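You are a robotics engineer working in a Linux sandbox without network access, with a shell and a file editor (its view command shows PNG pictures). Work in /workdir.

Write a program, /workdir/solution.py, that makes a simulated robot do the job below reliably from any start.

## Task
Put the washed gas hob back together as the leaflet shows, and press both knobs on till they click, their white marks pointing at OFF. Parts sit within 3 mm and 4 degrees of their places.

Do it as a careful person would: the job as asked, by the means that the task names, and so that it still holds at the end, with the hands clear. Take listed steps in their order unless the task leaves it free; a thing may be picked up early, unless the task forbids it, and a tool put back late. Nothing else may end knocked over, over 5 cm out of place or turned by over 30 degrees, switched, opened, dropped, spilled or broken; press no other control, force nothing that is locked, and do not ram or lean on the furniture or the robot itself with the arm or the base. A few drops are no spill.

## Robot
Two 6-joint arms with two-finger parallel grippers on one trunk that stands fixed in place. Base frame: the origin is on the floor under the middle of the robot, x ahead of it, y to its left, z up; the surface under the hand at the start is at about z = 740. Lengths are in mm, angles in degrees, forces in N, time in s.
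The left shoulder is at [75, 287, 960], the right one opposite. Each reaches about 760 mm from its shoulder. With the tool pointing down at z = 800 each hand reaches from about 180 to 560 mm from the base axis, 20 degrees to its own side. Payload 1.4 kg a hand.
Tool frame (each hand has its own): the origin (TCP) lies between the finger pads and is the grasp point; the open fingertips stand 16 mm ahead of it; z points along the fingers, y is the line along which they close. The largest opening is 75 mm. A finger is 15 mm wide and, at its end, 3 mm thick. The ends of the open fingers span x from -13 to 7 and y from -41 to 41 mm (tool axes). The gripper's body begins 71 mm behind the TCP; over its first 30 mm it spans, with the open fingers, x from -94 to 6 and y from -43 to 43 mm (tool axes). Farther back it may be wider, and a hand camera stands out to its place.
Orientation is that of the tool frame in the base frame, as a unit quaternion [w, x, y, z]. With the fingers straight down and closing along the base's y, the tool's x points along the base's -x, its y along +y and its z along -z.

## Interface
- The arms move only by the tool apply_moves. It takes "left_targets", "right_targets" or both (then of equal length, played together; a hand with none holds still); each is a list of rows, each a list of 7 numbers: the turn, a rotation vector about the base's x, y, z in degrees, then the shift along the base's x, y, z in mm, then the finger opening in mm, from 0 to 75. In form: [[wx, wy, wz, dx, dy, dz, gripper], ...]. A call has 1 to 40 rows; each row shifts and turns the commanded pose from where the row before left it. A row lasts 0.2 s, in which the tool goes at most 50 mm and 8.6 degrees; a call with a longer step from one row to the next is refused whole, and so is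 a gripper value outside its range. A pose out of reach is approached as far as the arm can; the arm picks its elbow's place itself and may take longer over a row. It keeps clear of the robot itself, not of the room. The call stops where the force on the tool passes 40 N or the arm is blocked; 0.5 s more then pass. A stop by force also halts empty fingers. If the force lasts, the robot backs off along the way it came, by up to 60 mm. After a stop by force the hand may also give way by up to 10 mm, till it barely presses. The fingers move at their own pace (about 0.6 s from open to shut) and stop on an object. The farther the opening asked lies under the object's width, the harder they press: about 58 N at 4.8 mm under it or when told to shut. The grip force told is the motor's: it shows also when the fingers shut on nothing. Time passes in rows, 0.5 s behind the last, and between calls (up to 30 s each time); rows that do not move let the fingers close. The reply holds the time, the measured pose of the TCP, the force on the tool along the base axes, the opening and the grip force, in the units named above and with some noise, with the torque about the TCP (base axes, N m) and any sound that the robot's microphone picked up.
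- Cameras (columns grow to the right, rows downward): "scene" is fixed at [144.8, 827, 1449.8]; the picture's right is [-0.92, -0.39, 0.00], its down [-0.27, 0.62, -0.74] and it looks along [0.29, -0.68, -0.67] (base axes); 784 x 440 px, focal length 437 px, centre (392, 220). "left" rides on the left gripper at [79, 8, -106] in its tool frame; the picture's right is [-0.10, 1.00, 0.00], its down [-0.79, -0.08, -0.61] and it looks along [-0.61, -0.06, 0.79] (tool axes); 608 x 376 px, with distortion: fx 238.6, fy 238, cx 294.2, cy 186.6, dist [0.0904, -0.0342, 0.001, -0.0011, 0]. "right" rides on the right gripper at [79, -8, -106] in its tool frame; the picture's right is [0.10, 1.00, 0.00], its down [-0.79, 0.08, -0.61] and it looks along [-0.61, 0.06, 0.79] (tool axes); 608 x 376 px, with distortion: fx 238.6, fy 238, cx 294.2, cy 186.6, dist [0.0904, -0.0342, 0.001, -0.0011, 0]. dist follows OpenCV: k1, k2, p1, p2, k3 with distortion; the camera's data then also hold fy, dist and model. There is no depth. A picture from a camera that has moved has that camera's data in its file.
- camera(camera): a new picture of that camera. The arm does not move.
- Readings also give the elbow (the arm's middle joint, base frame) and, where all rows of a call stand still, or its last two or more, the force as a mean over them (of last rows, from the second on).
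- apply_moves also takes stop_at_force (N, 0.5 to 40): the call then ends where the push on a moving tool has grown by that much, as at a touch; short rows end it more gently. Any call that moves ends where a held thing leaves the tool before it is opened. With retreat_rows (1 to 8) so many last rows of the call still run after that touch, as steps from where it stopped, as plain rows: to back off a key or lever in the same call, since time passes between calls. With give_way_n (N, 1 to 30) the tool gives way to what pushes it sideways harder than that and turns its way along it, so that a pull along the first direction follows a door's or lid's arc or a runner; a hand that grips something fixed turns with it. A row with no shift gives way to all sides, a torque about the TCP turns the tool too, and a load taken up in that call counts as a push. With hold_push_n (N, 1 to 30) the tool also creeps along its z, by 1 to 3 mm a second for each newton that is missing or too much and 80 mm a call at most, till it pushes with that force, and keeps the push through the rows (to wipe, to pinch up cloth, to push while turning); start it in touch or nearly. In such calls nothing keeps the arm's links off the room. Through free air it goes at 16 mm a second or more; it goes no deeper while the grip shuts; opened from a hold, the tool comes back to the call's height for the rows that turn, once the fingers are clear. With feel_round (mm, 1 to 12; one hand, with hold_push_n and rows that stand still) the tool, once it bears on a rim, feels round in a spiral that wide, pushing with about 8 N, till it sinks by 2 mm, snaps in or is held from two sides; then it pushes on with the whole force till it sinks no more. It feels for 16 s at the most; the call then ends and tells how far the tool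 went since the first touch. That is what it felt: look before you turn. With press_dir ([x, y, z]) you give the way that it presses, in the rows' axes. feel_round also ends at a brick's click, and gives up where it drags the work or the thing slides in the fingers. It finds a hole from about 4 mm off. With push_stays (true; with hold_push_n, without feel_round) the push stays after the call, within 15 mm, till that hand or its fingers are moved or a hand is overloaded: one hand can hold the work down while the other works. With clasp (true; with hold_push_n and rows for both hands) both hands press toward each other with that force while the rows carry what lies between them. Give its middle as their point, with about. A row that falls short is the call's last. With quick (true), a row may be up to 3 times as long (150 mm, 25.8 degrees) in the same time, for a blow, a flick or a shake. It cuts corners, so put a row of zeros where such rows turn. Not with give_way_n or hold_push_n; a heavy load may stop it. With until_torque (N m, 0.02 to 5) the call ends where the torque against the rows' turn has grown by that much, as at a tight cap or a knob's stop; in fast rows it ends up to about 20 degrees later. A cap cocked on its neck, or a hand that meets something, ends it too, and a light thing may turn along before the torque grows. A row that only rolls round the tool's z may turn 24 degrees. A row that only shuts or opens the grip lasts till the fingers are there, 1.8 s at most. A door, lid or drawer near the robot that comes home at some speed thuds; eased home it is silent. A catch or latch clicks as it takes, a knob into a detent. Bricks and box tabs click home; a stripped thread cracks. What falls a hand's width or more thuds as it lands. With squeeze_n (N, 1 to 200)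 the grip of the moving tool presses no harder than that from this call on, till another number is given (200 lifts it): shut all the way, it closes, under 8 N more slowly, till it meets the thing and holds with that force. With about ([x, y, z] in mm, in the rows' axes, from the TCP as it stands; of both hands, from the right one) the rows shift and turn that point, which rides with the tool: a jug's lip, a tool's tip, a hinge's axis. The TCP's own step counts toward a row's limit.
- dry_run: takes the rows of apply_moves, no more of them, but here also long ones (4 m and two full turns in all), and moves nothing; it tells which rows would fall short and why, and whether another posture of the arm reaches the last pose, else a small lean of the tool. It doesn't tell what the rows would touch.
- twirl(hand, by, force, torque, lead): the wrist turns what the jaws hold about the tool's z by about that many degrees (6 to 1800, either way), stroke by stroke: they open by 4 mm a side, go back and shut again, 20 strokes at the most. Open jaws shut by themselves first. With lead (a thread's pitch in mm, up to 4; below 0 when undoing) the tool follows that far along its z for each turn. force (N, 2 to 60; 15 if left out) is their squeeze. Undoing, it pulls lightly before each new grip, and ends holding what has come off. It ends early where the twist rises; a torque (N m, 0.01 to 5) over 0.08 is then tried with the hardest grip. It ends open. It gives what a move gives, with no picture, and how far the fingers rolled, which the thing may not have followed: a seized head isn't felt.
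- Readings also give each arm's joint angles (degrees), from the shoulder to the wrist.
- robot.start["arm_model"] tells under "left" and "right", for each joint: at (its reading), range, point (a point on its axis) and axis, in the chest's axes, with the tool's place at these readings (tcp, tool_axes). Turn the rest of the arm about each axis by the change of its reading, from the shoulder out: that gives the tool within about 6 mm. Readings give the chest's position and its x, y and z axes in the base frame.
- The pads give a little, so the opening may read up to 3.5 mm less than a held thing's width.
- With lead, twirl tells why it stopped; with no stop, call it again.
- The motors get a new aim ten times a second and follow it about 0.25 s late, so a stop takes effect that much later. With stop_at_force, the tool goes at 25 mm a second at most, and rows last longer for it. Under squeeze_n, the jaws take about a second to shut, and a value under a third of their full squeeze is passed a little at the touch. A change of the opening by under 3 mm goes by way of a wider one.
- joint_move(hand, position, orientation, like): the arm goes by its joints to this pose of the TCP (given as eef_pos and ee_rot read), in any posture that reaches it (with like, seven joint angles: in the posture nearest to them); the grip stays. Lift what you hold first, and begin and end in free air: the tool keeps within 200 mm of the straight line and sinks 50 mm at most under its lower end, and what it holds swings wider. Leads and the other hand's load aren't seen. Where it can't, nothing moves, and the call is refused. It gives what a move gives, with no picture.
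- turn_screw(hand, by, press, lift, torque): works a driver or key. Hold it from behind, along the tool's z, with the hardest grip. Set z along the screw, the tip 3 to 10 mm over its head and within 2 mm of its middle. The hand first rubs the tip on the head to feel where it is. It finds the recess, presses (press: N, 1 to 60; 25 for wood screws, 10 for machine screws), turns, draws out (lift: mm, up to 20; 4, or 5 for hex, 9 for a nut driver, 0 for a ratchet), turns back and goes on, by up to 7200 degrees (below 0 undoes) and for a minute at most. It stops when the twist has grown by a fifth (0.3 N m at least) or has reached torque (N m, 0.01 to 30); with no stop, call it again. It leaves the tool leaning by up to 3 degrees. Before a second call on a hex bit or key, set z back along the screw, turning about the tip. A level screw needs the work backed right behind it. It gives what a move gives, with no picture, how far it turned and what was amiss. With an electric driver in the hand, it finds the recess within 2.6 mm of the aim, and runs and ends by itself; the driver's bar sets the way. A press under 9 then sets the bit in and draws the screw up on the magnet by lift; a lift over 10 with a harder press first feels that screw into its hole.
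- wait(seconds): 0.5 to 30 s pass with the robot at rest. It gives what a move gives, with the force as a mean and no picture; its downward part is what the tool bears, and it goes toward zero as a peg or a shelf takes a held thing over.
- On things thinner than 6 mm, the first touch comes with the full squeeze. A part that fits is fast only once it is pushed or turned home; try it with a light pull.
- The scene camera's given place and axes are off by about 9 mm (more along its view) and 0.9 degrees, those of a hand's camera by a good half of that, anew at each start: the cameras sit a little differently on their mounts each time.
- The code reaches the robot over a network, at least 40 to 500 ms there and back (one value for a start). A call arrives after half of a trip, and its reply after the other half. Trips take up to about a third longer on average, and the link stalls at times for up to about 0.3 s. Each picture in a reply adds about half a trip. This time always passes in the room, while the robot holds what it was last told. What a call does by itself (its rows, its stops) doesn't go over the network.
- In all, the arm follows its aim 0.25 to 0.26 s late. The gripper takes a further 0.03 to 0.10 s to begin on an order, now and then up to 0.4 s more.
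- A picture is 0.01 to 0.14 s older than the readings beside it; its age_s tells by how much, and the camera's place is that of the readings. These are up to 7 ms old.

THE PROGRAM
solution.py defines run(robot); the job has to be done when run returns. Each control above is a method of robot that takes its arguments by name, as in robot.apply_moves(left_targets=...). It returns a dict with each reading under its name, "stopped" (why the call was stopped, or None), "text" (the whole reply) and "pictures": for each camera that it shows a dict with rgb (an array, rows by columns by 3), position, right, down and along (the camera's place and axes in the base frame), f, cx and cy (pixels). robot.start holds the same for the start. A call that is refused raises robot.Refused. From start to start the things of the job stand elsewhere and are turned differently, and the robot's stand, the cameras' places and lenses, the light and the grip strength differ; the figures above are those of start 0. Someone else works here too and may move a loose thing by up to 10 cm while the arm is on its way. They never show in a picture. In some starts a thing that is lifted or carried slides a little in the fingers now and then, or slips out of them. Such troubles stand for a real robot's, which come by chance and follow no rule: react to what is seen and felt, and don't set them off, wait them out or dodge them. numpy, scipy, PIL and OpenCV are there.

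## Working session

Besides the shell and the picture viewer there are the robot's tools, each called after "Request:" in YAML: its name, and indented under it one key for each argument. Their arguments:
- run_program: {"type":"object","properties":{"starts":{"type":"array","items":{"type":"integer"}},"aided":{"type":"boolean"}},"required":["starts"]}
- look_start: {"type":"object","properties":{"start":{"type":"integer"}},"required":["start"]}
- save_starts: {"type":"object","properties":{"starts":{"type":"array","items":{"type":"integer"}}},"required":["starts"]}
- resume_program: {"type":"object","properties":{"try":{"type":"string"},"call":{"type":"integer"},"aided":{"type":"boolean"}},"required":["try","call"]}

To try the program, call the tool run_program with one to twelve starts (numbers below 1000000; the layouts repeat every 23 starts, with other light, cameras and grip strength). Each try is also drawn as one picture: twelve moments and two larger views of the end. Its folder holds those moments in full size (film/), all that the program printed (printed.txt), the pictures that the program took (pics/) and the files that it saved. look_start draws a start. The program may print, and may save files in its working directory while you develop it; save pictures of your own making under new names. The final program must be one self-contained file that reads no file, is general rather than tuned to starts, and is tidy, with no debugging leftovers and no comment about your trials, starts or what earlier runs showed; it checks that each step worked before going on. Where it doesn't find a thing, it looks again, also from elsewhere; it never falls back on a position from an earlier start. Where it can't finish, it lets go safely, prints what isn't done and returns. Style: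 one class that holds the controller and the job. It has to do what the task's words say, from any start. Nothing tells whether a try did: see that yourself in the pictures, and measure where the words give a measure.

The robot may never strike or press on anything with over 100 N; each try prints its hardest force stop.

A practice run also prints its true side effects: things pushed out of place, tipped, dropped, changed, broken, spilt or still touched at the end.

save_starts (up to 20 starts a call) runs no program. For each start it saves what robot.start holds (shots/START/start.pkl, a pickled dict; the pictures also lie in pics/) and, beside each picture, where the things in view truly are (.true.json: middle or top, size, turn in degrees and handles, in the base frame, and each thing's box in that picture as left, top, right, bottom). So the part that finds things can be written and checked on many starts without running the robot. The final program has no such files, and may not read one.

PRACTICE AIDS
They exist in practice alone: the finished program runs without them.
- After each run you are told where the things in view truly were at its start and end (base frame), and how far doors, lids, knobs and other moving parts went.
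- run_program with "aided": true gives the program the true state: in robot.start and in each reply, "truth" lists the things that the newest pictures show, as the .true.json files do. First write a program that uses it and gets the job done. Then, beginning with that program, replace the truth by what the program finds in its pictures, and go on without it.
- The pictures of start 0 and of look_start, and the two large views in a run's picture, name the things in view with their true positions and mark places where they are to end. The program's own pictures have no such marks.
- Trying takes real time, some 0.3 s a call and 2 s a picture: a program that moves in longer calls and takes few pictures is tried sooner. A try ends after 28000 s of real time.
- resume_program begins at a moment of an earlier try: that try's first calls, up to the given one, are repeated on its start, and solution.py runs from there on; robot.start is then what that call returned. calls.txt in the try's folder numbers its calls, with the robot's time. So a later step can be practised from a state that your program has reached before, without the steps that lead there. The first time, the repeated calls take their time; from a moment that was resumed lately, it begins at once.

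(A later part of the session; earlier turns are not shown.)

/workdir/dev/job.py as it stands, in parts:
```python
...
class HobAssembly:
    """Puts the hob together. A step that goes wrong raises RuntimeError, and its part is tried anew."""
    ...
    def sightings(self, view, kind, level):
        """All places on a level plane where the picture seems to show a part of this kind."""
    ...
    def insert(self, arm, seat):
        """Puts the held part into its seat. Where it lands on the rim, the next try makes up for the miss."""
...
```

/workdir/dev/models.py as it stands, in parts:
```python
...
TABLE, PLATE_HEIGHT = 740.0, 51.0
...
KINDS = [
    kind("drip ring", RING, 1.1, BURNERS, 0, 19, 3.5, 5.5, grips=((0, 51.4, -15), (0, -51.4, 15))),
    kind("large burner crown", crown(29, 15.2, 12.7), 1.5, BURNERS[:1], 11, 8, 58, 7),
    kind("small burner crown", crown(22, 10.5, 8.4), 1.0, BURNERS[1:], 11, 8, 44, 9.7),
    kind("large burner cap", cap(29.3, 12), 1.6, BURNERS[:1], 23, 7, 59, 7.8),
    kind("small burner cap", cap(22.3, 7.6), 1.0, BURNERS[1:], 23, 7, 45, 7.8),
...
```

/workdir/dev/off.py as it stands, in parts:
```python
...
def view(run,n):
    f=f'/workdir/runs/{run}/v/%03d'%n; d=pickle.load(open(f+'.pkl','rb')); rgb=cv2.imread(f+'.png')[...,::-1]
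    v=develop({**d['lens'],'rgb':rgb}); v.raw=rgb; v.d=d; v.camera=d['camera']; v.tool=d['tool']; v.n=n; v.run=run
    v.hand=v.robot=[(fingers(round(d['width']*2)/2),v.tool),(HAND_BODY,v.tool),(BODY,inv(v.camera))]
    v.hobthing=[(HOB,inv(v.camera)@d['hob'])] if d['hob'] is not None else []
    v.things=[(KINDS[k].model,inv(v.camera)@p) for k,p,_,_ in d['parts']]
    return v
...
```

```bash
cd /workdir; for s in 24 26 31 40; do echo == $s; grep -E "TROUBLE|SEARCH|RECOVER|SLID|pop|END|leant" runs/032_start$s/log.txt | cut -c1-200; done; head -80 runs/032_start63/log.txt | cut -c1-200
```

```text
== 24
40 122   load q 0.14 0.77 SLID [2.2 1.0 3.7 | -3.0 -1.4 -0.0] 
141 321   load q 0.59 0.72 SLID [-0.5 -0.4 -0.1 | 0.0 0.1 -0.0] off [0.0 0.7 -0.0 | 0.5 -0.2 0.3]
148 340 TROUBLE the large burner cap is not where it was
148 340 RECOVER left None 72.4
150 344 RECOVER right None 58.1
150 344 SEARCH large burner cap [400.4 123.5 739.8]
172 381   load q 0.56 0.73 SLID [-0.8 0.1 -0.6 | 0.3 1.9 -0.0] off [1.0 1.3 9.7 | 0.6 1.0 0.1]
183 397   load q 0.50 0.63 SLID [-1.0 -0.3 0.1 | 0.4 1.9 -0.0] off [0.7 0.1 -0.2 | 1.3 1.3 0.4]
196 424   load q 0.51 0.69 SLID [0.5 0.4 -1.4 | -0.7 1.9 0.0] 
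382 801 RECOVER left None 47.1
383 804 RECOVER right None 46.9
386 813 END real 693s cpu 114
== 26
40 120   load q 0.17 0.64 SLID [1.7 0.8 3.1 | -3.0 -1.4 -0.0] 
64 166   load q 0.11 0.58 SLID [2.8 -0.9 3.3 | -2.2 0.6 -0.0] 
134 304   load q 0.42 0.67 SLID [-0.4 -0.6 0.7 | 1.7 -1.1 -0.0] off [0.5 -0.1 1.8 | 2.0 -1.7 0.2]
339 707 RECOVER left None 47.2
340 710 RECOVER right None 47.2
343 719 END real 615s cpu 103
== 31
40 126   load q 0.32 0.88 SLID [1.3 0.2 3.5 | -3.4 -1.8 -0.0] 
70 183   load q 0.26 0.55 SLID [2.5 0.3 2.5 | -2.1 0.2 -0.0] 
144 339   load q 0.71 0.84 SLID [0.7 0.1 0.4 | 0.2 -1.3 -0.0] 
178 415 TROUBLE the small burner cap is not where it was
178 415 RECOVER left None 73.1
178 415 RECOVER right None 66.6
180 419 SEARCH small burner cap [ 441.2 -186.4  739.6]
194 447   load q 0.48 0.82 SLID [-0.8 0.7 -0.5 | 1.1 1.8 0.0] off [1.2 0.2 9.7 | 0.6 1.0 0.1]
361 786 RECOVER left None 47.5
362 789 RECOVER right None 47.5
365 799 END real 668s cpu 104
== 40
31 80 SEARCH drip ring None
99 339   load q 0.19 0.69 SLID [2.2 -3.1 2.4 | -2.1 2.2 0.0] off [4.1 -5.1 51.2 | -2.5 1.9 0.1]
116 379 TROUBLE the left arm was stopped: left hand out of reach, approached as far as the arm can
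116 379 RECOVER left None 74.5
119 383 RECOVER right None 17.8
135 425   load q 0.54 0.69 SLID [-0.2 0.2 -0.6 | 2.7 -1.0 0.0] off [-0.9 1.9 -1.2 | 2.7 -0.3 -0.1]
182 515   load q 0.62 0.80 SLID [-0.1 0.0 0.4 | 1.6 -3.1 0.0] off [-0.8 -1.0 2.4 | 0.8 -2.6 0.1]
190 533 TROUBLE the large burner cap is not where it was
190 533 RECOVER left None 75.1
192 537 RECOVER right None 72.1
192 537 SEARCH large burner cap [413.5 201.2 791.1]
202 555 TROUBLE the fingers closed to 6.5 mm on the large burner cap
202 555 RECOVER left None 6.5
204 559 RECOVER right None 72.1
209 569 TROUBLE the large burner cap is not where it was
209 569 RECOVER left None 75.1
211 572 RECOVER right None 72.1
211 572 SEARCH large burner cap [384.8 196.7 791.1]
217 589 TROUBLE the large burner cap is not where it was
217 589 RECOVER left None 75.1
219 593 RECOVER right None 72.1
219 593 SEARCH large burner cap [382.5 197.5 791.1]
439 1040 TROUBLE the left arm was stopped: left hand out of reach, approached as far as the arm can
439 1040 RECOVER left None 47.2
442 1044 RECOVER right None 47.2
449 1057   REPLY ['heard: pop']
491 1127 RECOVER left None 47.0
492 1129 RECOVER right None 47.2
495 1138 END real 1423s cpu 425
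1 6   cross left [ 220.  380. 1020.] err [ 1.4 -0.9  1.2]
2 10   cross right [ 220. -350. 1020.] err [ 1.2 -0.8  1.3]
3 16   cross left [ 390.6   96.5 1008.8] err [-1.2  0.5  0.2]
4 16 look 1 left hob 0.90 602 innov [-11.2 -6.9 13.7 | -1.7 4.3 0.8]
5 22   cross left [383.9 144.5 926.9] err [ 0.4 -0.8  0.2]
6 22 look 2 left hob 0.87 600 innov [-1.7 -0.4 1.9 | 0.6 0.1 0.1]
7 27   cross left [319.9 160.2 890.9] err [ 1.  -0.4  1.2]
8 27 look 3 left hob 0.90 630 innov [0.4 0.3 0.1 | 0.0 0.0 0.0]
9 31   cross left [336.  145.1 930.3] err [-1.3  1.1 -0. ]
10 31 look 4 left hob 0.88 777 innov [-0.7 0.2 -0.2 | -0.1 -0.0 0.2]
11 35   cross left [194.  182.5 929.6] err [ 1.5 -0.4  0.2]
12 35 look 5 left hob 0.82 381 innov [-0.6 2.0 0.1 | -0.1 -0.2 -0.1]
13 41   cross left [209.4 447.7 926.3] err [-0.6  0.5 -0.6]
14 41 look 6 left hob 0.82 134 innov [0.0 -1.5 0.1 | 0.3 0.0 0.2]
15 46   cross left [347.7 422.3 917.7] err [-0.9  3.   0.4]
16 46 look 7 left hob 0.86 210 innov [-0.1 -0.2 -0.3 | -0.1 0.0 -0.1]
17 50   cross left [ 220.   430.2 1020. ] err [ 0.5  1.  -1.5]
18 56   cross right [313.2 -12.5 971.4] err [ 1.  -1.6  1.4]
19 56 look 8 right hob 0.92 844 innov [15.6 13.6 -8.8 | 0.5 -1.3 -3.2]
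20 61   cross right [374.5  20.9 926.7] err [-0.5 -2.3  1.8]
21 61 look 9 right hob 0.89 660 innov [2.0 -3.2 -0.6 | 0.2 -0.5 0.0]
22 66   cross right [335.8   7.5 890.6] err [ 1.5 -0.7 -0.2]
23 66 look 10 right hob 0.93 783 innov [0.4 0.6 0.4 | 0.1 0.1 -0.2]
24 70   cross right [334.9  26.9 926. ] err [-0.2  0.   2.3]
25 70 look 11 right hob 0.89 754 innov [-0.6 -0.6 -0.1 | 0.0 -0.0 0.3]
26 74   cross right [189.1 -65.9 925.1] err [0.5 0.7 0.2]
27 74 look 12 right hob 0.88 461 innov [0.0 -0.1 -0.1 | -0.0 0.0 0.1]
28 78   cross right [ 235.5 -260.3  929.1] err [0.9 0.7 1.4]
29 78 look 13 right hob 0.93 533 innov [0.7 2.2 -0.4 | -0.5 -0.2 0.0]
30 82   cross right [ 416.1 -247.5  917.5] err [-2.1  0.9  1.6]
31 82 look 14 right hob 0.91 601 innov [0.3 -0.9 0.2 | 0.1 -0.1 0.2]
31 82   found pan support [461.3 422.7 740.5] yaw -36 q 0.90
31 82   found pan support [ 524.5 -282.4  740.3] yaw 10 q 0.89
31 82   found small burner cap [ 290.4 -216.8  739.7] yaw -0 q 0.88
31 82   found large burner cap [183.6 219.1 739.8] yaw 0 q 0.82
31 82   found small burner crown [193.7 314.7 739.8] yaw -0 q 0.80
31 82   found large burner crown [ 205.9 -212.7  740.1] yaw -0 q 0.78
31 82   found hob knob [199.5  20.2 739. ] yaw -73 q 0.78
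31 82   found drip ring [263.6 420.1 739.8] yaw 0 q 0.75
31 82   found hob knob [ 359.4 -262.7  739.4] yaw -137 q 0.73
31 82   found knob bezel [203.2  89.9 740.1] yaw 0 q 0.68
31 82   found knob bezel [212.6 147.4 739.8] yaw -0 q 0.63
31 82 collect 114.5s missing ['drip ring']
31 82 INSTALL drip ring 0 real 161 cpu 55
31 82 SEARCH drip ring None
32 116   cross right [ 220.  -329.8 1020. ] err [1.7 0.4 0.8]
33 123   cross left [302.7  77.3 959.4] err [ 1.   2.5 -0.5]
34 123 look 15 left hob 0.90 720 innov [0.4 -0.1 0.3 | -0.0 0.1 0.1]
35 130   cross left [ 220.   430.2 1020. ] err [0.1 1.8 0.8]
36 136   cross right [203.3 -65.8 916.1] err [ 0.7 -0.6  0.5]
37 136 look 16 right hob 0.91 567 innov [-0.1 0.5 -0.3 | -0.1 0.0 -0.2]
38 141   cross right [ 219.7 -276.8  916.1] err [1.6 0.4 1.2]
39 141 look 17 right hob 0.82 171 innov [-0.2 -0.2 -0.2 | -0.1 -0.0 0.1]
40 145   cross right [ 426.  -254.9  909.2] err [-2.5  1.5 -0.3]
41 145 look 18 right hob 0.89 581 innov [0.1 0.1 0.0 | 0.0 0.0 -0.0]
42 150   cross right [ 220.  -329.8 1020. ] err [ 1.8  1.3 -0.5]
43 155   cross left [313.1 183.2 959.4] err [2.4 2.7 1.3]
44 155 look 19 left hob 0.88 757 innov [-0.7 -0.2 -0.2 | 0.1 -0.1 0.1]
45 159   cross left [183.  202.2 919.8] err [1.2 0.5 0.8]
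46 159 look 20 left hob 0.87 543 innov [0.3 0.0 -0.0 | 0.1 0.1 0.0]
47 165   cross left [217.4 437.2 916.3] err [-1.3  0.   0.4]
48 165 look 21 left hob 0.79 214 innov [-0.5 0.2 -0.0 | -0.1 -0.1 -0.1]
49 169   cross left [376.4 434.  916.3] err [-1.8  2.1 -0.1]
50 169 look 22 left hob 0.85 276 innov [0.6 -0.3 -0.2 | -0.0 0.1 -0.0]
50 169   found pan support [461.2 422.9 740.7] yaw -36 q 0.89
50 169   found pan support [ 524.3 -282.7  740.3] yaw 10 q 0.89
50 169   found small burner cap [ 291.1 -218.2  739.8] yaw -0 q 0.86
50 169   found hob knob [199.6  16.8 739.1] yaw -74 q 0.83
50 169   found large burner cap [184.3 218.8 739.6] yaw -0 q 0.82
50 169   found small burner crown [193.9 314.6 739.6] yaw -0 q 0.80
50 169   found drip ring [263.9 420.2 739.5] yaw 0 q 0.73
50 169   found large burner crown [ 206.5 -212.3  739.7] yaw -0 q 0.70
50 169   found knob bezel [203.6  90.2 740.2] yaw 0 q 0.65
50 169   found knob bezel [207.2 147.8 739.8] yaw -0 q 0.50
50 169   found hob knob [ 354.2 -265.   740.1] yaw 22 q 0.49
50 169 collect 155.2s missing ['drip ring']
51 204   cross left [329.5 109.6 959.4] err [ 0.5  3.9 -1.2]
52 204 look 23 left hob 0.91 595 innov [-0.3 -0.1 0.2 | 0.0 -0.1 0.1]
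53 210   cross left [ 220.   430.2 1020. ] err [1.3 1.6 0.3]
54 216   cross right [185.4 -58.4 916.1] err [-0.  -1.1  0.6]
```

```bash
cat /tmp/v.py /tmp/full.py /tmp/s.py; cat /workdir/dev/lg
```

```text
import sys; sys.path.insert(0,'/workdir/dev')
from off import *
run=sys.argv[1]; ims=[]
for n in map(int,sys.argv[3:]):
    v=view(run,n); k=int(sys.argv[2]); i=[j for j,p in enumerate(v.d['parts']) if p[0]==k]; i=min(i,key=lambda j:np.linalg.norm(v.things[j][1][:3,3]-v.tool[:3,3]))
    m,p=v.things[i]; r=KINDS[k].radius*1.5
    ims.append(np.vstack([crop(v,p@pose((0,0,KINDS[k].height/2)),r,260),crop(v,p@pose((0,0,KINDS[k].height/2)),r,260,[(m,p)],others=v.hand)]))
cv2.imwrite('/tmp/p.png',np.hstack(ims))
import sys; sys.path.insert(0,'/workdir/dev')
from off import *
run=sys.argv[1]; ims=[]
for n in map(int,sys.argv[2:]):
    v=view(run,n); im=draw(v,v.hobthing+v.things,others=v.hand,k=2,crop=False); im=cv2.resize(im,None,fx=.65,fy=.65,interpolation=cv2.INTER_AREA); cv2.putText(im,str(n),(3,14),0,.5,(0,255,255),1); ims.append(im)
if len(ims)%2: ims.append(0*ims[0])
cv2.imwrite('/tmp/p.png',np.vstack([np.hstack(ims[i:i+2]) for i in range(0,len(ims),2)]))
import sys; sys.path.insert(0,'/workdir/dev')
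from off import *
run=sys.argv[1]; ks=list(map(int,sys.argv[2].split(',')))
s=HobAssembly.__new__(HobAssembly); s.parts=[]
for n in map(int,sys.argv[3:]):
    v=view(run,n); s.hob=v.d['hob']; s.front=s.hob; v.arm=SimpleNamespace(load=None)
    for k in ks:
        for p in s.sightings(v,KINDS[k],TABLE): print(n,KINDS[k].name,p.place[:3,3],'%.2f'%p.quality)
#!/bin/bash
# lg RUN from to [exclude-regex]
awk -v a=$2 -v b=$3 '$1>=a && $1<=b' /workdir/runs/$1*/log.txt | grep -v "joints allow" | grep -Ev "${4:-^xxxx}" | sed -E 's/^([0-9]+) [0-9]+ +/\1 /; s/ +/ /g; s/\[ /[/g; s/ \]/]/g; s/-0\.0 /0 /g; s/0\.0 /0 /g' | cut -c1-${W:-130}
```

```bash
cd /workdir; python3 /tmp/full.py 032_start63 13 17 12 16; python3 /tmp/s.py 032_start63 0 13 17
```

```text
(no output)
```

View /tmp/p.png

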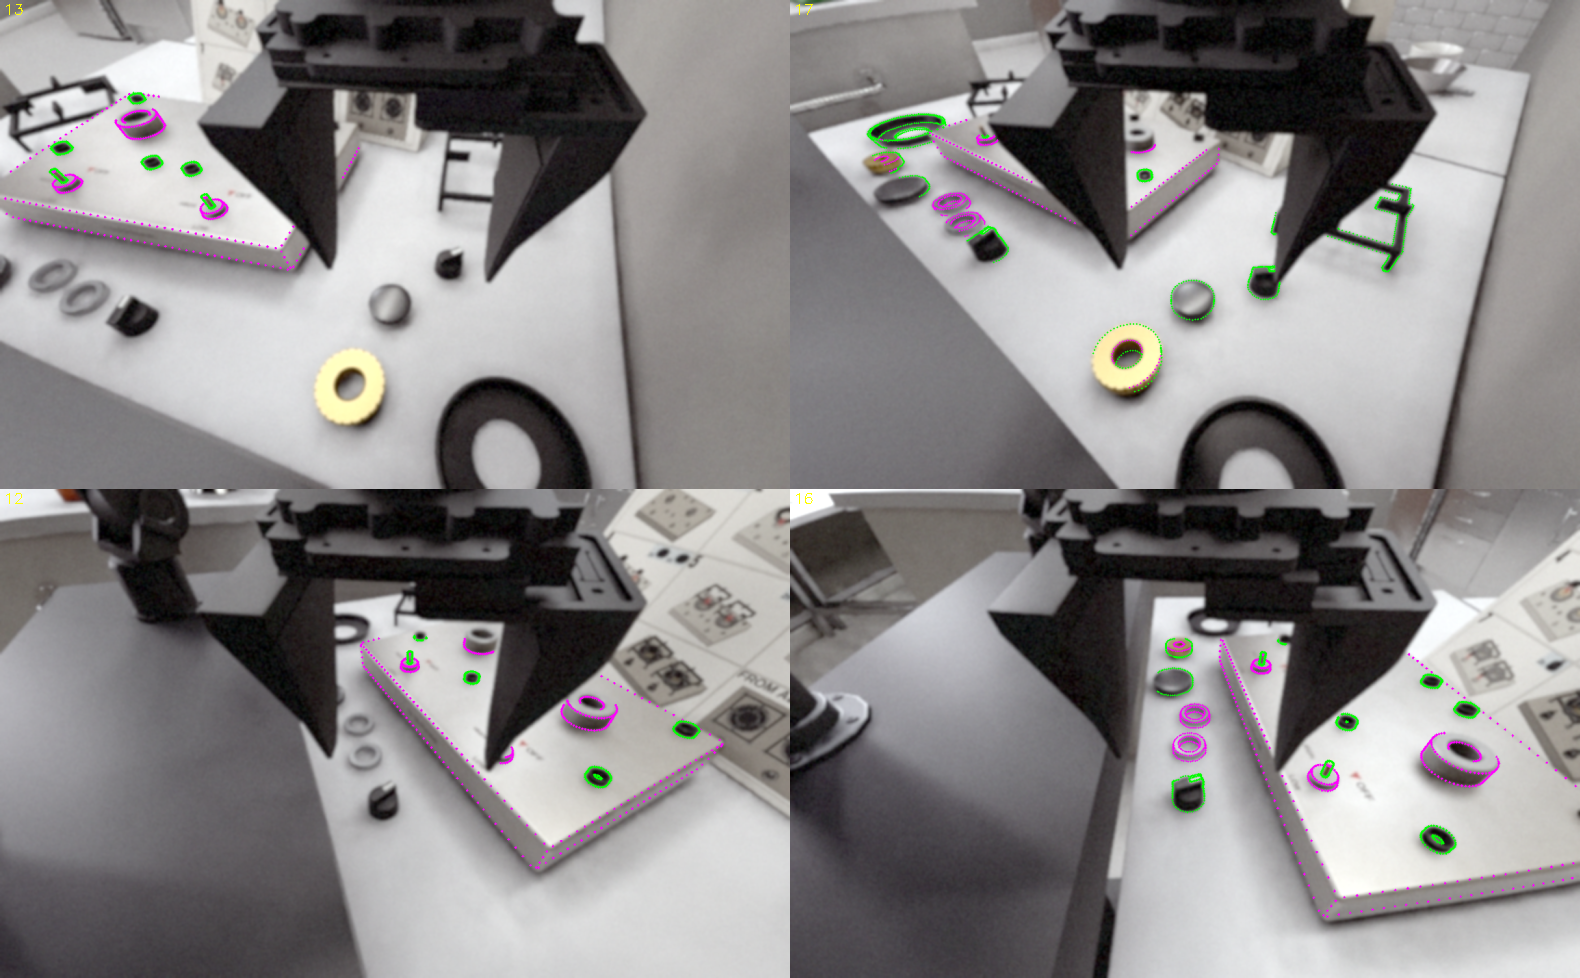

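```bash
cd /workdir; cat > /tmp/s2.py <<'E'
import sys; sys.path.insert(0,'/workdir/dev')
from off import *
import job
run=sys.argv[1]; ks=list(map(int,sys.argv[2].split(',')))
s=HobAssembly.__new__(HobAssembly); s.parts=[]
sif=job.share_in_frame
job.share_in_frame=lambda *a:1
for n in map(int,sys.argv[3:]):
    v=view(run,n); s.hob=v.d['hob']; s.front=s.hob; v.arm=SimpleNamespace(load=None)
    for k in ks:
        for p in s.sightings(v,KINDS[k],TABLE): print(n,KINDS[k].name,p.place[:3,3],'%.2f'%p.quality,'%.2f'%sif(v,KINDS[k].model,inv(v.camera)@p.place))
E
python3 /tmp/s2.py 032_start63 0 13 17 25 33; grep -E "look|cross right" runs/032_start63/log.txt | sed -n 40,100p | grep right | cut -c1-100; W=170 dev/lg 032_start40 99 120
```

```text
13 drip ring [ 199.2  -347.51  739.51] 0.65 0.62
17 drip ring [ 199.78 -347.34  739.64] 0.66 0.47
33 drip ring [ 199.48 -347.45  739.68] 0.58 0.61
57 221 look 25 right hob 0.93 496 innov [-0.1 0.5 0.1 | 0.0 -0.0 -0.0]
58 225   cross right [ 417.8 -213.7  909.2] err [-1.8  2.2  0.3]
59 225 look 26 right hob 0.86 238 innov [-0.3 -1.2 -0.0 | 0.1 -0.1 0.2]
60 229   cross right [ 220.  -329.8 1020. ] err [ 0.8 -0.8  1. ]
72 298   cross right [190.9 -61.9 916.1] err [ 0.7 -1.1  0.3]
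73 298 look 32 right hob 0.86 438 innov [0.2 1.0 -0.1 | -0.2 0.1 -0.3]
74 303   cross right [ 214.4 -264.9  916.1] err [0.5 2.  1.4]
75 303 look 33 right hob 0.91 538 innov [-0.1 -0.3 -0.1 | 0.1 -0.0 0.1]
76 307   cross right [ 418.2 -235.   909.2] err [-2.1  1.3  0.3]
77 307 look 34 right hob 0.90 308 innov [-0.0 -0.7 0.3 | 0.1 -0.0 0.1]
78 312   cross right [ 220.  -329.8 1020. ] err [1.  1.  1.8]
92 385   cross right [203.3 -65.8 916.1] err [0.6 1.2 1.6]
93 385 look 40 right hob 0.92 578 innov [0.1 0.6 -0.2 | -0.1 0.0 -0.1]
94 389   cross right [ 219.7 -276.8  916.1] err [0.2 1.5 0.2]
95 389 look 41 right hob 0.77 158 innov [-0.1 -0.1 -0.2 | -0.0 -0.0 0.0]
96 394   cross right [ 426.  -254.9  909.2] err [-2.   0.5  1.7]
97 394 look 42 right hob 0.89 584 innov [0.0 -0.0 0.1 | 0.0 0.0 0.1]
98 398   cross right [ 220.  -329.8 1020. ] err [1.5 0.5 1.1]
110 464   cross right [185.4 -58.4 916.1] err [ 0.3 -1.  -0.6]
111 464 look 48 right hob 0.90 409 innov [0.2 -0.8 -0.1 | 0.1 0.0 0.1]
112 469   cross right [ 213.3 -252.   916.1] err [ 0.8 -0.5  0.7]
113 469 look 49 right hob 0.93 504 innov [0.1 1.1 0.1 | -0.1 0.0 -0.3]
114 473   cross right [ 417.8 -213.7  909.2] err [-1.8  0.7  0.1]
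115 473 look 50 right hob 0.88 241 innov [0.0 -0.4 -0.1 | 0.0 -0.0 0.1]
116 477   cross right [ 220.  -329.8 1020. ] err [1.8 0.1 1.6]
128 545   cross right [190.9 -61.9 916.1] err [0.7 0.7 1. ]
129 545 look 56 right hob 0.88 442 innov [-0.2 -0.6 0.0 | 0.1 -0.0 0.1]
130 550   cross right [ 214.4 -264.9  916.1] err [0.4 1.  1.3]
131 550 look 57 right hob 0.91 534 innov [0.0 0.6 0.1 | 0.0 0.0 -0.2]
132 554   cross right [ 418.2 -235.   909.2] err [-1.1  0.5  0. ]
133 554 look 58 right hob 0.90 309 innov [-0.1 -0.6 0.2 | 0.1 -0.0 0.1]
134 558   cross right [ 220.  -329.8 1020. ] err [1.8 1.4 1.5]
148 631   cross right [203.3 -65.8 916.1] err [ 0.3 -1.5 -0. ]
149 631 look 64 right hob 0.91 550 innov [0.3 0.3 -0.3 | -0.1 0.0 -0.0]
150 635   cross right [ 219.7 -276.8  916.1] err [ 0.6 -0.4  0.3]
151 635 look 65 right hob 0.71 150 innov [-0.1 0.2 -0.0 | -0.1 0.0 -0.1]
99 look 41 right hob 0.89 277 innov [-0.1 0 0.5 | -0.1 0 0.0]
99 load q 0.19 0.69 SLID [2.2 -3.1 2.4 | -2.1 2.2 0.0] off [4.1 -5.1 51.2 | -2.5 1.9 0.1]
100 drive [-1.9 -3.5 -21.4] err [1.4 -1.4 -0.5] bias [0. 0. 0.4 -0.2 0.1 0.]
101 look 42 right hob 0.87 302 innov [0.2 1.8 0 | -0.1 0 -0.1]
101 load q 0.80 0.00 [0 0 0 | 0 -0.1 -0.0] off [1.6 -1.6 26.5 | -0.7 -0.1 0.4]
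102 press [-0.8 -2.8 -22.] err [-1. 1.3 -0.6] bias [0. 0. 0.4 -0.2 0.1 0.] F [2.4 3.3 -0.4]
103 press [-0.4 0.4 -9.9] err [0.9 0.2 5.] bias [0. 0. 0.4 -0.2 0.1 0.] F [0.7 1.1 4.1]
104 look 43 right hob 0.83 334 innov [-0.2 -1.0 -0.6 | 0 -0.1 0.1]
104 load q 0.47 0.48 [0 0.1 0 | 0 0.1 0.0] off [0.3 -0.3 -0.3 | -0.2 0.6 0.4]
106 fingers 17.5 17.8 moved [-0. -0.1 0.]
107 drive [-1.5 1.4 35.1] err [1. -2.6 -0.5] bias [0. -0.1 0.6 -0.4 0.1 0.]
108 look 44 right hob 0.84 412 innov [0.3 -0.8 0.4 | 0.1 0 0.1]
108 examine drip ring q 0.63 share 0.63 n 185 [0.7 -0.1 -0.4 | 0 0.1 -0.0]
108 examine drip ring q 0.63 share 0.63 n 184 [0.7 -0.2 -0.5 | 0 0.1 -0.0]
108 SEATED drip ring True [0.7 -0.1 -0.4 | 0 0.1 -0.0]
108 INSTALL large burner crown 0 real 575 cpu 302
108 PLAN large burner crown left grip (0, 0, 0) tilt 45 az -150 -> -24 cost 7.8 final [423.2 196.1 802.] 1.3s
109 cross right [220. -330.1 1020.] err [0.4 -0.1 -1.3]
111 cross left [214.5 -209.7 803.] err [1.8 -1.1 3.5]
112 look 45 left hob 0.00 0 innov [-0.5 0.1 -0.6 | 0 0 -0.0]
112 examine large burner crown q 0.80 share 0.80 n 84 [2.1 -3.5 0.9 | -0.2 0.3 0.0]
113 drive [0. -2.4 -20.8] err [0.7 -0.7 1.6] bias [-0. 0.3 -0.5 0.2 0. -0.1]
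114 drive [-0.4 0.9 -24.4] err [0.5 -0.8 1.8] bias [-0. 0.4 -0.5 0.3 0. -0.1]
115 look 46 left hob 0.00 0 innov [0 0 0 | 0 0 -0.0]
115 examine large burner crown q 0.65 share 0.65 n 81 [0.8 0.3 0.1 | -0.1 0.2 -0.0]
116 REPLY ["left hand out of reach, approached as far as the arm can: row 7 (row 7: the arm would meet the robot's body; short by 3.0 mm and 0 degrees)"]
116 TROUBLE the left arm was stopped: left hand out of reach, approached as far as the arm can
116 RECOVER left None 74.5
117 fingers 75 74.5 moved [0. 0. -0.1]
119 drive [-0.3 0.3 39.5] err [-0.5 2.6 -5.8] bias [-0. 0.2 -0.6 0.3 0. -0.1]
119 RECOVER right None 17.8
119 PLAN large burner crown right grip (0, 0, 0) tilt -5 az 60 -> -40 cost 8.2 RELAY [311.2 91.2 791.] 1.3s
```

```bash
cd /workdir; W=170 dev/lg 032_start40 170 232; W=170 dev/lg 032_start40 425 492
```

```text
170 fingers 0 42.1 moved [0.3 0.2 -1.3]
171 drive [-0.1 0. 25.1] err [-1.5 -0.3 -0.9] bias [0. 0.2 -0.3 0.2 -0.1 -0.1]
172 look 65 left hob 0.66 80 innov [0.1 0 0.5 | -0.1 0 0.0]
172 load q 0.94 0.00 [0.2 0.1 0 | -0.3 0.4 -0.0] 
172 PUT small burner crown True
174 cross left [443.4 13.9 861.4] err [4.2 1. 2.8]
175 look 66 left hob 0.85 494 innov [-0.1 1.9 -0.5 | -0.1 -0.1 0.0]
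175 load q 0.69 0.92 [0.1 0.1 0.1 | 0.1 -0.2 -0.0] off [3.3 0.5 36.2 | 0.1 -1.1 0.2]
176 drive [-0.5 -2.5 -20.4] err [0.1 -0.7 -0.9] bias [0. 0.1 -0.1 0.3 -0. -0.1]
177 look 67 left hob 0.88 437 innov [0.1 -0.3 0.1 | 0 0 -0.0]
177 load q 0.66 0.80 [0 0.2 0 | -0.1 0 0.0] off [1.4 -2.8 15.0 | -1.1 -0.4 0.1]
177 trim [-0.5 1.1] None
178 drive [-1.6 -0.3 -0.5] err [-0. 0.6 0.9] bias [0. 0.1 -0.1 0.2 0.1 -0.1]
179 look 68 left hob 0.87 424 innov [-0.3 -0.5 0.4 | 0.1 0 -0.0]
179 load q 0.57 0.67 [0.3 0.3 0 | -0.1 0 0.0] off [0.6 -1.9 15.0 | -0.8 -0.1 0.1]
180 press [-2.4 0.6 -20.3] err [1.4 -0.6 6.5] bias [0. 0.1 -0.1 0.2 0.1 -0.1] F [-2.3 1.3 2.3]
181 press [-0.4 -0.6 -7.] err [0.3 -0.3 7.1] bias [0. 0.1 -0.1 0.2 0.1 -0.1] F [0.5 1.1 3.6]
182 look 69 left hob 0.87 359 innov [-1.0 0.8 -1.4 | -0.1 0 -0.1]
182 load q 0.62 0.80 SLID [-0.1 0 0.4 | 1.6 -3.1 0.0] off [-0.8 -1.0 2.4 | 0.8 -2.6 0.1]
184 fingers 58 58.3 moved [-0.1 0.1 -0.]
185 drive [-0.1 0.2 33.5] err [-2.6 0.8 -4.7] bias [0. -0.1 -0.2 0.1 0.1 -0.1]
186 look 70 left hob 0.88 442 innov [-0.2 -0.8 1.3 | 0.1 0 -0.0]
186 examine small burner crown q 0.48 share 0.48 n 51 [0.1 -0.2 0 | 0 0.3 0.0]
186 examine small burner crown q 0.76 share 0.76 n 60 [-0.6 -0.6 1.1 | 2.1 -3.6 -0.0]
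187 cross left [427.8 20.6 904.2] err [0.8 2.3 -0.1]
188 look 71 left hob 0.88 298 innov [1.5 -1.2 0.1 | -0.1 0.1 0.1]
188 examine small burner crown q 0.86 share 0.86 n 99 [0.1 -0.6 0.4 | 0.1 0 -0.0]
188 examine small burner crown q 0.87 share 0.87 n 101 [-0.2 -1.2 0.4 | -1.2 0.9 0.0]
188 SEATED small burner crown True [0.1 -0.6 0.4 | 0.1 0 -0.0]
188 INSTALL large burner cap 0 real 690 cpu 315
188 PLAN large burner cap left grip (0, 0, 0) tilt 11 az -30 -> -14 cost 3.7 final [423.2 196.1 814.] 0.3s
189 cross left [411. 202.7 851.1] err [1.6 -0.9 1.9]
190 look 72 left hob 0.91 446 innov [-0.9 -0.8 -0.8 | 0 -0.1 0.1]
190 examine large burner cap q 0.00 share 0.13 n 6 [-1.5 0.7 -0.1 | 0 0 0.0]
190 TROUBLE the large burner cap is not where it was
190 RECOVER left None 75.1
191 fingers 75 75.1 moved [-0.1 0. -0.1]
192 drive [-0.3 -0.1 39.9] err [-1.9 0.7 -3.] bias [0.1 -0.2 -0.1 -0. 0.1 -0.1]
192 RECOVER right None 72.1
192 SEARCH large burner cap [413.5 201.2 791.1]
193 cross left [354.6 219.2 959.7] err [0.3 -0.8 2.9]
194 look 73 left hob 0.90 654 innov [0.4 2.0 0.8 | -0.2 0 -0.2]
194 collect 0.6s missing ['large burner cap']
195 cross left [353.5 187.3 959.7] err [-0.6 1.7 -0.9]
196 look 74 left hob 0.88 460 innov [0.1 -1.2 -0.7 | 0.3 0 0.2]
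196 found large burner cap [385.9 198.7 791.2] yaw 0 q 0.48
196 collect 0.9s missing []
196 PLAN large burner cap left grip (0, 0, 0) tilt 20 az 20 -> -24 cost 6.1 final [423.2 196.1 814.] 1.6s
197 cross left [381.8 197.2 851.4] err [1.2 -1.5 1.6]
198 look 75 left hob 0.91 301 innov [-0.9 0.2 0.2 | -0.1 0 -0.1]
198 examine large burner cap q 0.51 share 0.51 n 21 [-0.8 -0.9 -0.1 | 0 0 0.0]
198 examine large burner cap q 0.41 share 0.41 n 21 [0.2 -0.6 0 | 0 0 -0.0]
199 drive [-2.8 0.1 -20.] err [1.6 -1.4 1.5] bias [0. -0.1 0.1 -0.1 0.1 -0.1]
200 drive [-2.1 0.2 -18.2] err [0.7 1. -0.1] bias [0. -0.1 0. 0.1 0.1 -0.1]
201 look 76 left hob 0.87 290 innov [0.2 -0.5 0.2 | 0 0 0.0]
201 examine large burner cap q 0.40 share 0.44 n 17 [0.2 0.5 0 | 0 0 -0.0]
201 examine large burner cap q 0.00 share 0.31 n 15 [-0.6 0.2 0.1 | 0 0 -0.0]
202 fingers 0 6.5 moved [5.4 30.7 3.8]
202 TROUBLE the fingers closed to 6.5 mm on the large burner cap
202 RECOVER left None 6.5
203 fingers 20.5 20 moved [-3. -4.7 -1.2]
204 drive [-0.4 -2. 40.1] err [-2.9 5.4 -2.7] bias [0. 0. -0.4 0.3 0.1 -0.1]
204 RECOVER right None 72.1
204 PLAN large burner cap left grip (0, 0, 0) tilt -5 az -0 -> -24 cost 6.4 final [423.2 196.1 814.] 1.6s
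205 cross left [385.2 198.3 850.7] err [1.8 0.4 1.2]
206 look 77 left hob 0.88 388 innov [0.6 0.4 -0.2 | 0 0 0.1]
206 examine large burner cap q 0.36 share 0.36 n 14 [-0.5 -1.7 0 | 0 0 0.0]
206 examine large burner cap q 0.00 share 0.39 n 14 [0 -0.6 0.1 | 0 0 -0.0]
207 drive [-1.5 -1.3 -19.6] err [1.4 -1.3 1.6] bias [0. 0.1 -0.1 0.3 0.1 -0.1]
208 drive [-1.7 -0.4 -17.9] err [3.2 0.1 8.4] bias [0. 0.3 0.3 -0.3 0.1 -0.1]
209 look 78 left hob 0.88 330 innov [1.0 0.7 -0.1 | -0.1 0.1 -0.1]
209 examine large burner cap q 0.25 share 0.25 n 10 [-0.3 -0.3 0 | 0 0 0.0]
209 TROUBLE the large burner cap is not where it was
209 RECOVER left None 75.1
210 fingers 75 75.1 moved [0. 0. 0.]
211 drive [-0.5 -0.9 39.4] err [-3.1 1.9 -5.6] bias [0. 0.1 0.1 -0.3 0.1 -0.1]
211 RECOVER right None 72.1
211 SEARCH large burner cap [384.8 196.7 791.1]
212 cross left [326.5 216.7 959.7] err [1.9 1.6 0.6]
213 look 79 left hob 0.91 690 innov [-0.9 -0.5 0.7 | 0 0 -0.0]
213 collect 0.5s missing ['large burner cap']
214 cross left [324.3 184.9 959.7] err [-0.1 2.1 -3.3]
215 look 80 left hob 0.91 662 innov [-0.1 -0.4 -0.9 | 0.1 0 0.1]
215 found large burner cap [382.5 197.5 791.1] yaw -0 q 0.42
215 collect 0.6s missing []
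215 PLAN large burner cap left grip (0, 0, 0) tilt 11 az -90 -> -14 cost 7.2 final [423.2 196.1 814.] 1.5s
216 cross left [382.5 200.4 851.1] err [0.7 -0.8 -0.8]
217 look 81 left hob 0.86 426 innov [0.3 0.3 0 | -0.2 0 -0.1]
217 examine large burner cap q 0.00 share 0.03 n 1 [-0.1 0.5 0 | 0 0 0.0]
217 TROUBLE the large burner cap is not where it was
217 RECOVER left None 75.1
218 fingers 75 75.1 moved [-0.1 0. -0.1]
219 drive [-0.6 -1.9 40.4] err [-1.1 3.4 -2.7] bias [0. 0. -0.2 0. 0.1 -0.1]
219 RECOVER right None 72.1
219 SEARCH large burner cap [382.5 197.5 791.1]
220 cross left [324.3 217.5 959.7] err [-0.5 1.1 -1.]
221 look 82 left hob 0.91 680 innov [-0.7 -0.4 0.6 | 0.1 -0.1 0.1]
221 collect 0.6s missing ['large burner cap']
222 cross left [322.1 185.7 959.7] err [0.1 2.3 -0.9]
223 look 83 left hob 0.90 644 innov [0.2 0.3 -0.3 | 0 0.1 -0.1]
223 collect 0.6s missing ['large burner cap']
224 cross left [342.1 244. 959.7] err [0.8 -0.2 -0.9]
225 look 84 left hob 0.89 612 innov [-0.1 0.1 0.1 | 0 0 -0.0]
225 collect 0.5s missing ['large burner cap']
226 cross left [303.3 77.5 959.6] err [1.1 1.9 -0.1]
227 look 85 left hob 0.90 583 innov [0.2 0.2 0.2 | 0 0 0.1]
228 cross left [220. 429.9 1020.] err [1.3 1.3 0.7]
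229 cross right [204.2 -66.4 916.2] err [1. -0.7 0.3]
230 look 86 right hob 0.88 434 innov [-0.5 1.0 -0.6 | -0.1 -0.1 -0.3]
231 cross right [221.7 -277.3 916.2] err [0.6 0.3 1.6]
232 look 87 right hob 0.86 88 innov [0.3 -0.9 -0.1 | 0.1 0.1 0.2]
425 cross left [297.7 189. 859.8] err [1.5 -0.9 1.]
426 look 165 left hob 0.84 245 innov [-0.5 -0.3 0.5 | 0 0 0.0]
426 load q 0.60 0.60 [0 0 0.4 | 0.5 0.3 -0.2] off [1.7 1.7 38.8 | 0.8 -0.1 0.1]
427 drive [1.8 -0. -18.2] err [2.5 -0.5 1.6] bias [0.1 -0.2 0.3 -0.2 -0. 0.]
428 look 166 left hob 0.67 201 innov [-0.4 -0.3 -0.2 | 0 0 0.0]
428 load q 0.59 0.61 [0 0 0.4 | 0.6 0.2 -0.1] off [3.2 6.3 22.8 | 2.0 -1.0 0.2]
428 trim [-1.9 0.7] -0.2
429 drive [-1.8 0.9 -0.6] err [0.2 -0.5 -0.2] bias [0.1 -0.2 0.3 -0. -0. 0.]
430 look 167 left hob 0.81 212 innov [-0.1 0.1 0.2 | 0 0 0.0]
430 load q 0.59 0.61 [0 0.1 0.4 | 0.6 0.2 -0.1] off [2.7 4.8 21.9 | 1.9 -0.9 0.2]
431 press [-5. 2.2 -23.4] err [1.3 -1.3 2.1] bias [0.1 -0.2 0.3 -0. -0. 0.] F [0. -0.6 0.9]
432 look 168 left hob 0.81 162 innov [-0.1 0 -0.2 | 0 0 0.1]
432 load q 0.56 0.55 [0 0.4 0.4 | 0.6 0.2 -0.2] off [1.3 0.8 0.6 | 0.1 -0.2 -0.0]
437 REPLY ['heard: snap']
437 PRESSED True [3.95, -3.53, 11.92]
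439 REPLY ["left hand out of reach, approached as far as the arm can: row 1 (row 1: the arm can't take that pose from this posture; short by 0 mm and 4.0 degrees)"]
439 TROUBLE the left arm was stopped: left hand out of reach, approached as far as the arm can
439 RECOVER left None 47.2
440 fingers 61.2 61.3 moved [0. -0. -0.]
442 drive [-0.4 -0. 39.8] err [-2.8 1.8 -2.3] bias [0.1 -0.2 0.1 -0. -0. 0.]
442 RECOVER right None 47.2
442 PLAN hob knob left grip (0, 0, 0) tilt -5 az -74 -> -74 cost 3.1 final [301.8 183.7 800.] 0.3s
443 cross left [302. 180.9 874.] err [1.5 1.1 1.4]
444 look 169 left hob 0.96 221 innov [1.1 0.5 -0.2 | 0 0.1 -0.1]
444 examine hob knob q 0.96 share 0.96 n 110 [-2.6 0.2 0 | 0.2 0.9 -0.5]
445 drive [-1.3 1.4 -19.9] err [-0.7 -1. 0.6] bias [0. 0.1 -0. 0.1 -0. -0.]
446 drive [0.3 0.2 -35.6] err [0.2 -0.5 0.6] bias [0. 0.1 0. 0.1 -0. -0.]
447 look 170 left hob 0.87 73 innov [0.6 0.4 0 | 0 0 -0.1]
447 examine hob knob q 0.89 share 0.89 n 121 [0.6 0.7 -0.3 | 1.2 -0.5 1.2]
448 fingers 0 31.9 moved [-0.8 0.3 -0.9]
449 REPLY ['heard: pop']
449 drive [-0.5 -1.2 25.3] err [-0.4 2. -0.9] bias [0. 0.1 -0.1 0.1 -0. -0.]
450 look 171 left hob 0.87 97 innov [-0.7 -0.5 0 | 0.1 0 0.0]
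450 load q 0.82 0.00 [-0.3 0.1 -0.1 | -0.7 0.3 0.0] 
450 PUT hob knob True
451 cross left [301.6 184.9 859.9] err [1.7 -1.1 1.]
452 look 172 left hob 0.93 173 innov [-0.4 -0.4 -0.2 | 0 0 0.1]
452 load q 0.82 0.00 [-0.3 0.2 -0.1 | -0.7 0.3 -0.1] off [1.8 1.4 39.1 | 0.4 -0.3 -0.0]
453 drive [1.3 -1. -18.2] err [1.6 -0.2 0.3] bias [0. 0. 0.2 0.1 -0. -0.]
454 look 173 left hob 0.88 102 innov [0.5 0.3 -0.1 | 0 0 -0.1]
454 load q 0.84 0.00 [-0.3 0.1 -0.1 | -0.8 0.3 0.0] off [3.0 4.8 21.5 | 1.5 -1.1 0.2]
454 trim [-1.4 -0.] -0.2
455 drive [-1.2 0.4 0.1] err [-0.7 -0.3 -0.1] bias [0. 0. 0.2 0.1 0. -0.]
456 look 174 left hob 0.90 103 innov [-0.1 0.3 -0.1 | 0 0 -0.0]
456 load q 0.85 0.00 [-0.4 0.1 -0.1 | -0.8 0.4 -0.0] off [2.7 3.0 21.5 | 0.9 -1.1 -0.0]
457 press [-3.9 3.8 -23.3] err [1.1 -2.1 2.5] bias [0. 0. 0.2 0.1 0. -0.] F [-0.9 0.5 3.3]
458 look 175 left hob 0.88 69 innov [-0.2 -0.5 0.2 | 0 0 0.1]
458 load q 0.78 0.00 [-0.2 0.2 -0.1 | -0.6 0.1 0.1] off [0.7 -0.7 0.5 | -0.5 -0.1 0.2]
461 REPLY ['heard: snap']
461 PRESSED True [0.38, -0.76, 11.18]
463 fingers 47 47.0 moved [0.1 -0.9 -1.5]
464 drive [-0.7 -0.9 50.2] err [-2.6 3.4 -2.3] bias [0. -0. -0.1 0. 0. -0.]
465 look 176 left hob 0.91 158 innov [-0.5 0.4 0.1 | 0 0 -0.1]
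465 examine hob knob q 0.89 share 0.89 n 115 [0.2 -0.2 0 | 0.1 0.3 -0.1]
465 examine hob knob q 0.89 share 0.89 n 116 [0.3 -0.2 -0.5 | 0.1 0.8 -0.2]
465 examine hob knob q 0.89 share 0.89 n 114 [0.3 -0.2 -0.5 | 0.1 0.7 -0.3]
465 examine hob knob q 0.88 share 0.88 n 114 [0.2 -0.2 -0.4 | 0 0.7 -0.1]
465 SEATED hob knob True [0.2 -0.2 0 | 0.1 0.3 -0.1]
465 INSTALL hob knob 1 real 1344 cpu 421
465 PLAN hob knob right grip (0, 0, 0) tilt 11 az 15 -> 66 cost 1.1 final [320.7 -1.4 800.] 0.3s
466 cross left [220. 429.9 1020.] err [0.7 -0.2 0.7]
467 cross right [359.7 -266.5 814.5] err [1.4 -2. 0.3]
468 look 177 right hob 0.86 69 innov [0.2 0.2 0.1 | 0 0 -0.0]
468 examine hob knob q 0.99 share 0.99 n 154 [-1.8 -2.2 0.2 | -0.1 -0.3 -1.7]
469 drive [-1.3 3.6 -18.] err [0.8 1. 0.2] bias [-0. 0.1 -0. 0. 0. 0.1]
470 drive [-1.1 0.3 -35.4] err [0.4 -0.2 -0.2] bias [-0. 0.1 -0.1 0.2 0. 0.1]
471 look 178 right hob 0.90 41 innov [-0.1 -0.1 0 | 0 0 0.0]
471 examine hob knob q 0.91 share 0.91 n 125 [-0.4 -0.1 0 | -0.1 -0.1 -0.3]
472 fingers 0 31.3 moved [-0.2 0.3 -0.1]
473 drive [-0. 0.5 25.1] err [-2.2 -0.9 -0.4] bias [-0. 0. -0. -0.2 0. 0.1]
474 look 179 right hob 0.87 48 innov [0 -0.1 0.2 | 0 0 0.0]
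474 load q 0.62 0.62 [0 -0.1 0.1 | -0.1 -0.1 0.2] 
474 PUT hob knob True
475 cross right [319.5 -4.2 859.7] err [2.9 0.5 1.2]
476 look 180 right hob 0.86 215 innov [-0.1 0.8 -0.6 | -0.1 -0.1 -0.1]
476 load q 0.73 0.00 [0 -0.1 0.1 | -0.2 -0.1 0.2] off [-0.7 2.4 39.9 | 0.3 0.6 -0.0]
477 drive [-0.5 0.8 -19.1] err [0.3 1. 0.3] bias [0. 0. 0.1 0. 0. 0.1]
478 look 181 right hob 0.86 151 innov [1.1 -2.2 -0.2 | 0.1 0 0.3]
478 load q 0.71 0.00 [0 -0.1 0.2 | -0.2 -0.2 0.4] off [-0.5 4.0 21.1 | 1.0 0.7 0.4]
478 trim [-2.1 1.1] -0.4
479 drive [-2. 1.1 -0.] err [0.5 -0.2 0.1] bias [0. 0. 0.1 0. 0.1 0.1]
480 look 182 right hob 0.88 175 innov [0 -0.4 0.1 | 0 0 -0.0]
480 load q 0.72 0.00 [0 -0.1 0.2 | -0.2 -0.2 0.4] off [-1.4 2.8 21.1 | 0.6 1.0 -0.2]
480 trim [-0.8 0.3] 0.2
481 drive [-1. 0.9 -0.] err [0.3 -0.6 -0.] bias [0. 0. 0.1 0. 0.1 0.1]
482 look 183 right hob 0.85 161 innov [0.2 -0.1 0 | 0 0 0.0]
482 load q 0.72 0.00 [0 -0.1 0.1 | -0.2 -0.2 0.4] off [-1.8 2.1 21.0 | 0.4 1.1 -0.1]
483 press [-2. -2.4 -22.6] err [0.9 0.6 2.] bias [0. 0. 0.1 0. 0.1 0.1] F [0. -0.2 2.2]
484 look 184 right hob 0.76 113 innov [-0.3 0.7 0.2 | 0 0 -0.1]
484 load q 0.59 0.59 [0 0 0.1 | -0.1 -0.3 0.3] off [-0.3 0.2 0.1 | -0.4 0.2 -0.1]
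487 REPLY ['heard: snap']
487 PRESSED True [0.49, 1.3, 12.76]
489 fingers 47 47.2 moved [-1.5 -1.3 -1.1]
490 drive [-0.2 0.2 50.2] err [-1. -2.8 -2.4] bias [0. 0. -0.1 0. 0.1 0.1]
491 look 185 right hob 0.84 173 innov [0 0.9 0.3 | -0.1 0.1 -0.1]
491 examine hob knob q 0.97 share 0.97 n 153 [0 0 -0.1 | -0.2 -0.2 0.2]
491 examine hob knob q 0.97 share 0.97 n 154 [-0.1 0 -0.4 | -0.4 -0.4 0.5]
491 examine hob knob q 0.97 share 0.97 n 154 [-0.1 0.1 -0.4 | -0.4 -0.4 0.4]
491 examine hob knob q 0.97 share 0.97 n 154 [0 0 -0.4 | -0.4 -0.5 0.5]
491 SEATED hob knob True [0 0 -0.1 | -0.2 -0.2 0.2]
491 RECOVER left None 47.0
492 cross left [220. 429.9 1020.] err [0.1 0.2 0.6]
492 RECOVER right None 47.2
```

```bash
cd /workdir; ls runs/032_start40 | head -20; sed -n 432,442p runs/032_start40/calls.txt | cut -c1-400; grep -n "found" runs/032_start40/log.txt | cut -c1-120 | head -50; grep -h "out of reach" runs/0[23]*/log.txt | grep REPLY | cut -c1-220
```

```text
calls.txt
film
film.png
log.txt
pics
printed.txt
rec.pkl
solution.py
v
432 1027.9 s camera
433 1030.2 s apply_moves
434 1031.8 s apply_moves
435 1033.3 s apply_moves
436 1034.9 s apply_moves
437 1036.5 s apply_moves
438 1038.6 s apply_moves
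439 1040.0 s apply_moves
440 1041.2 s apply_moves
441 1042.0 s joint_move
442 1044.3 s apply_moves
32:31 80   found pan support [461.  422.3 740.5] yaw -36 q 0.89
33:31 80   found hob knob [200.4  17.8 739.8] yaw -72 q 0.89
34:31 80   found pan support [ 526.  -282.3  739.8] yaw 10 q 0.89
35:31 80   found small burner cap [ 291.7 -218.   740.1] yaw -0 q 0.88
36:31 80   found hob knob [ 361.  -263.8  739.8] yaw -134 q 0.84
37:31 80   found drip ring [263.4 419.4 739.9] yaw -0 q 0.82
38:31 80   found small burner crown [193.9 313.7 739.8] yaw -0 q 0.81
39:31 80   found large burner crown [ 207.6 -213.7  739.7] yaw 0 q 0.80
40:31 80   found knob bezel [203.3  90.9 740.2] yaw -0 q 0.79
41:31 80   found knob bezel [213.2 147.9 740.2] yaw 0 q 0.67
42:31 80   found large burner cap [183.8 217.9 740.1] yaw 0 q 0.62
65:50 166   found pan support [460.8 422.7 741.1] yaw -36 q 0.89
66:50 166   found pan support [ 525.9 -282.3  740. ] yaw 10 q 0.89
67:50 166   found hob knob [200.4  16.  739.4] yaw -74 q 0.87
68:50 166   found knob bezel [213.3 146.3 740. ] yaw -0 q 0.84
69:50 166   found hob knob [ 362.3 -265.5  739.6] yaw -135 q 0.83
70:50 166   found small burner crown [193.9 313.5 739.7] yaw 0 q 0.81
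71:50 166   found drip ring [263.3 419.4 739.8] yaw -0 q 0.80
72:50 166   found small burner cap [ 292.5 -217.5  740. ] yaw -0 q 0.80
73:50 166   found knob bezel [203.8  90.5 740. ] yaw 0 q 0.78
74:50 166   found large burner crown [ 207.7 -213.2  740.1] yaw 0 q 0.78
75:50 166   found large burner cap [183.5 217.3 739.9] yaw 0 q 0.76
95:68 247   found pan support [461.5 422.2 740.6] yaw -36 q 0.90
96:68 247   found pan support [ 525.3 -282.9  740. ] yaw 10 q 0.89
97:68 247   found hob knob [200.2  16.1 739.8] yaw -74 q 0.89
98:68 247   found hob knob [ 362.5 -263.1  739.6] yaw -141 q 0.83
99:68 247   found small burner cap [ 292.3 -217.7  739.9] yaw 0 q 0.80
100:68 247   found small burner crown [194.1 314.8 739.8] yaw 0 q 0.75
101:68 247   found drip ring [264.7 419.2 740.1] yaw -0 q 0.75
102:68 247   found knob bezel [213.2 146.5 739.9] yaw 0 q 0.75
103:68 247   found knob bezel [203.8  90.3 740. ] yaw -0 q 0.73
104:68 247   found large burner crown [ 207.8 -213.6  740.1] yaw -0 q 0.72
105:68 247   found drip ring [ 202.  -348.4  739.9] yaw -0 q 0.49
106:68 247   found large burner cap [413.5 201.2 791.1] yaw -0 q 0.42
303:196 544   found large burner cap [385.9 198.7 791.2] yaw 0 q 0.48
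341:215 580   found large burner cap [382.5 197.5 791.1] yaw -0 q 0.42
380:243 658   found pan support [461.3 422.2 740.7] yaw -36 q 0.90
381:243 658   found pan support [ 526.1 -281.3  739.9] yaw 10 q 0.89
382:243 658   found hob knob [200.4  18.2 739.7] yaw -73 q 0.87
383:243 658   found small burner cap [ 292.3 -217.4  739.9] yaw -0 q 0.83
384:243 658   found knob bezel [203.8  90.5 740. ] yaw 0 q 0.82
385:243 658   found hob knob [ 362.5 -265.7  739.3] yaw -135 q 0.81
386:243 658   found large burner cap [183.3 217.2 740. ] yaw -0 q 0.76
387:243 658   found knob bezel [212.9 145.6 740.2] yaw 0 q 0.70
274 573   REPLY ["right hand out of reach, approached as far as the arm can: row 1 (row 1: the arm can't take that pose from this posture; short by 0.0 mm and 3.0 degrees)"]
285 590   REPLY ['right hand out of reach, approached as far as the arm can: row 6 (row 6: the arm is stretched; short by 8.0 mm and 0.0 degrees)']
331 790   REPLY ["right hand out of reach, approached as far as the arm can: row 36 (row 36: the arm would meet the robot's body; short by 8.0 mm and 0.0 degrees)"]
357 898   REPLY ["right hand out of reach, approached as far as the arm can: row 36 (row 36: the arm would meet the robot's body; short by 10.0 mm and 0.0 degrees)"]
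116 379   REPLY ["left hand out of reach, approached as far as the arm can: row 7 (row 7: the arm would meet the robot's body; short by 3.0 mm and 0.0 degrees)"]
439 1040   REPLY ["left hand out of reach, approached as far as the arm can: row 1 (row 1: the arm can't take that pose from this posture; short by 0.0 mm and 4.0 degrees)"]
```

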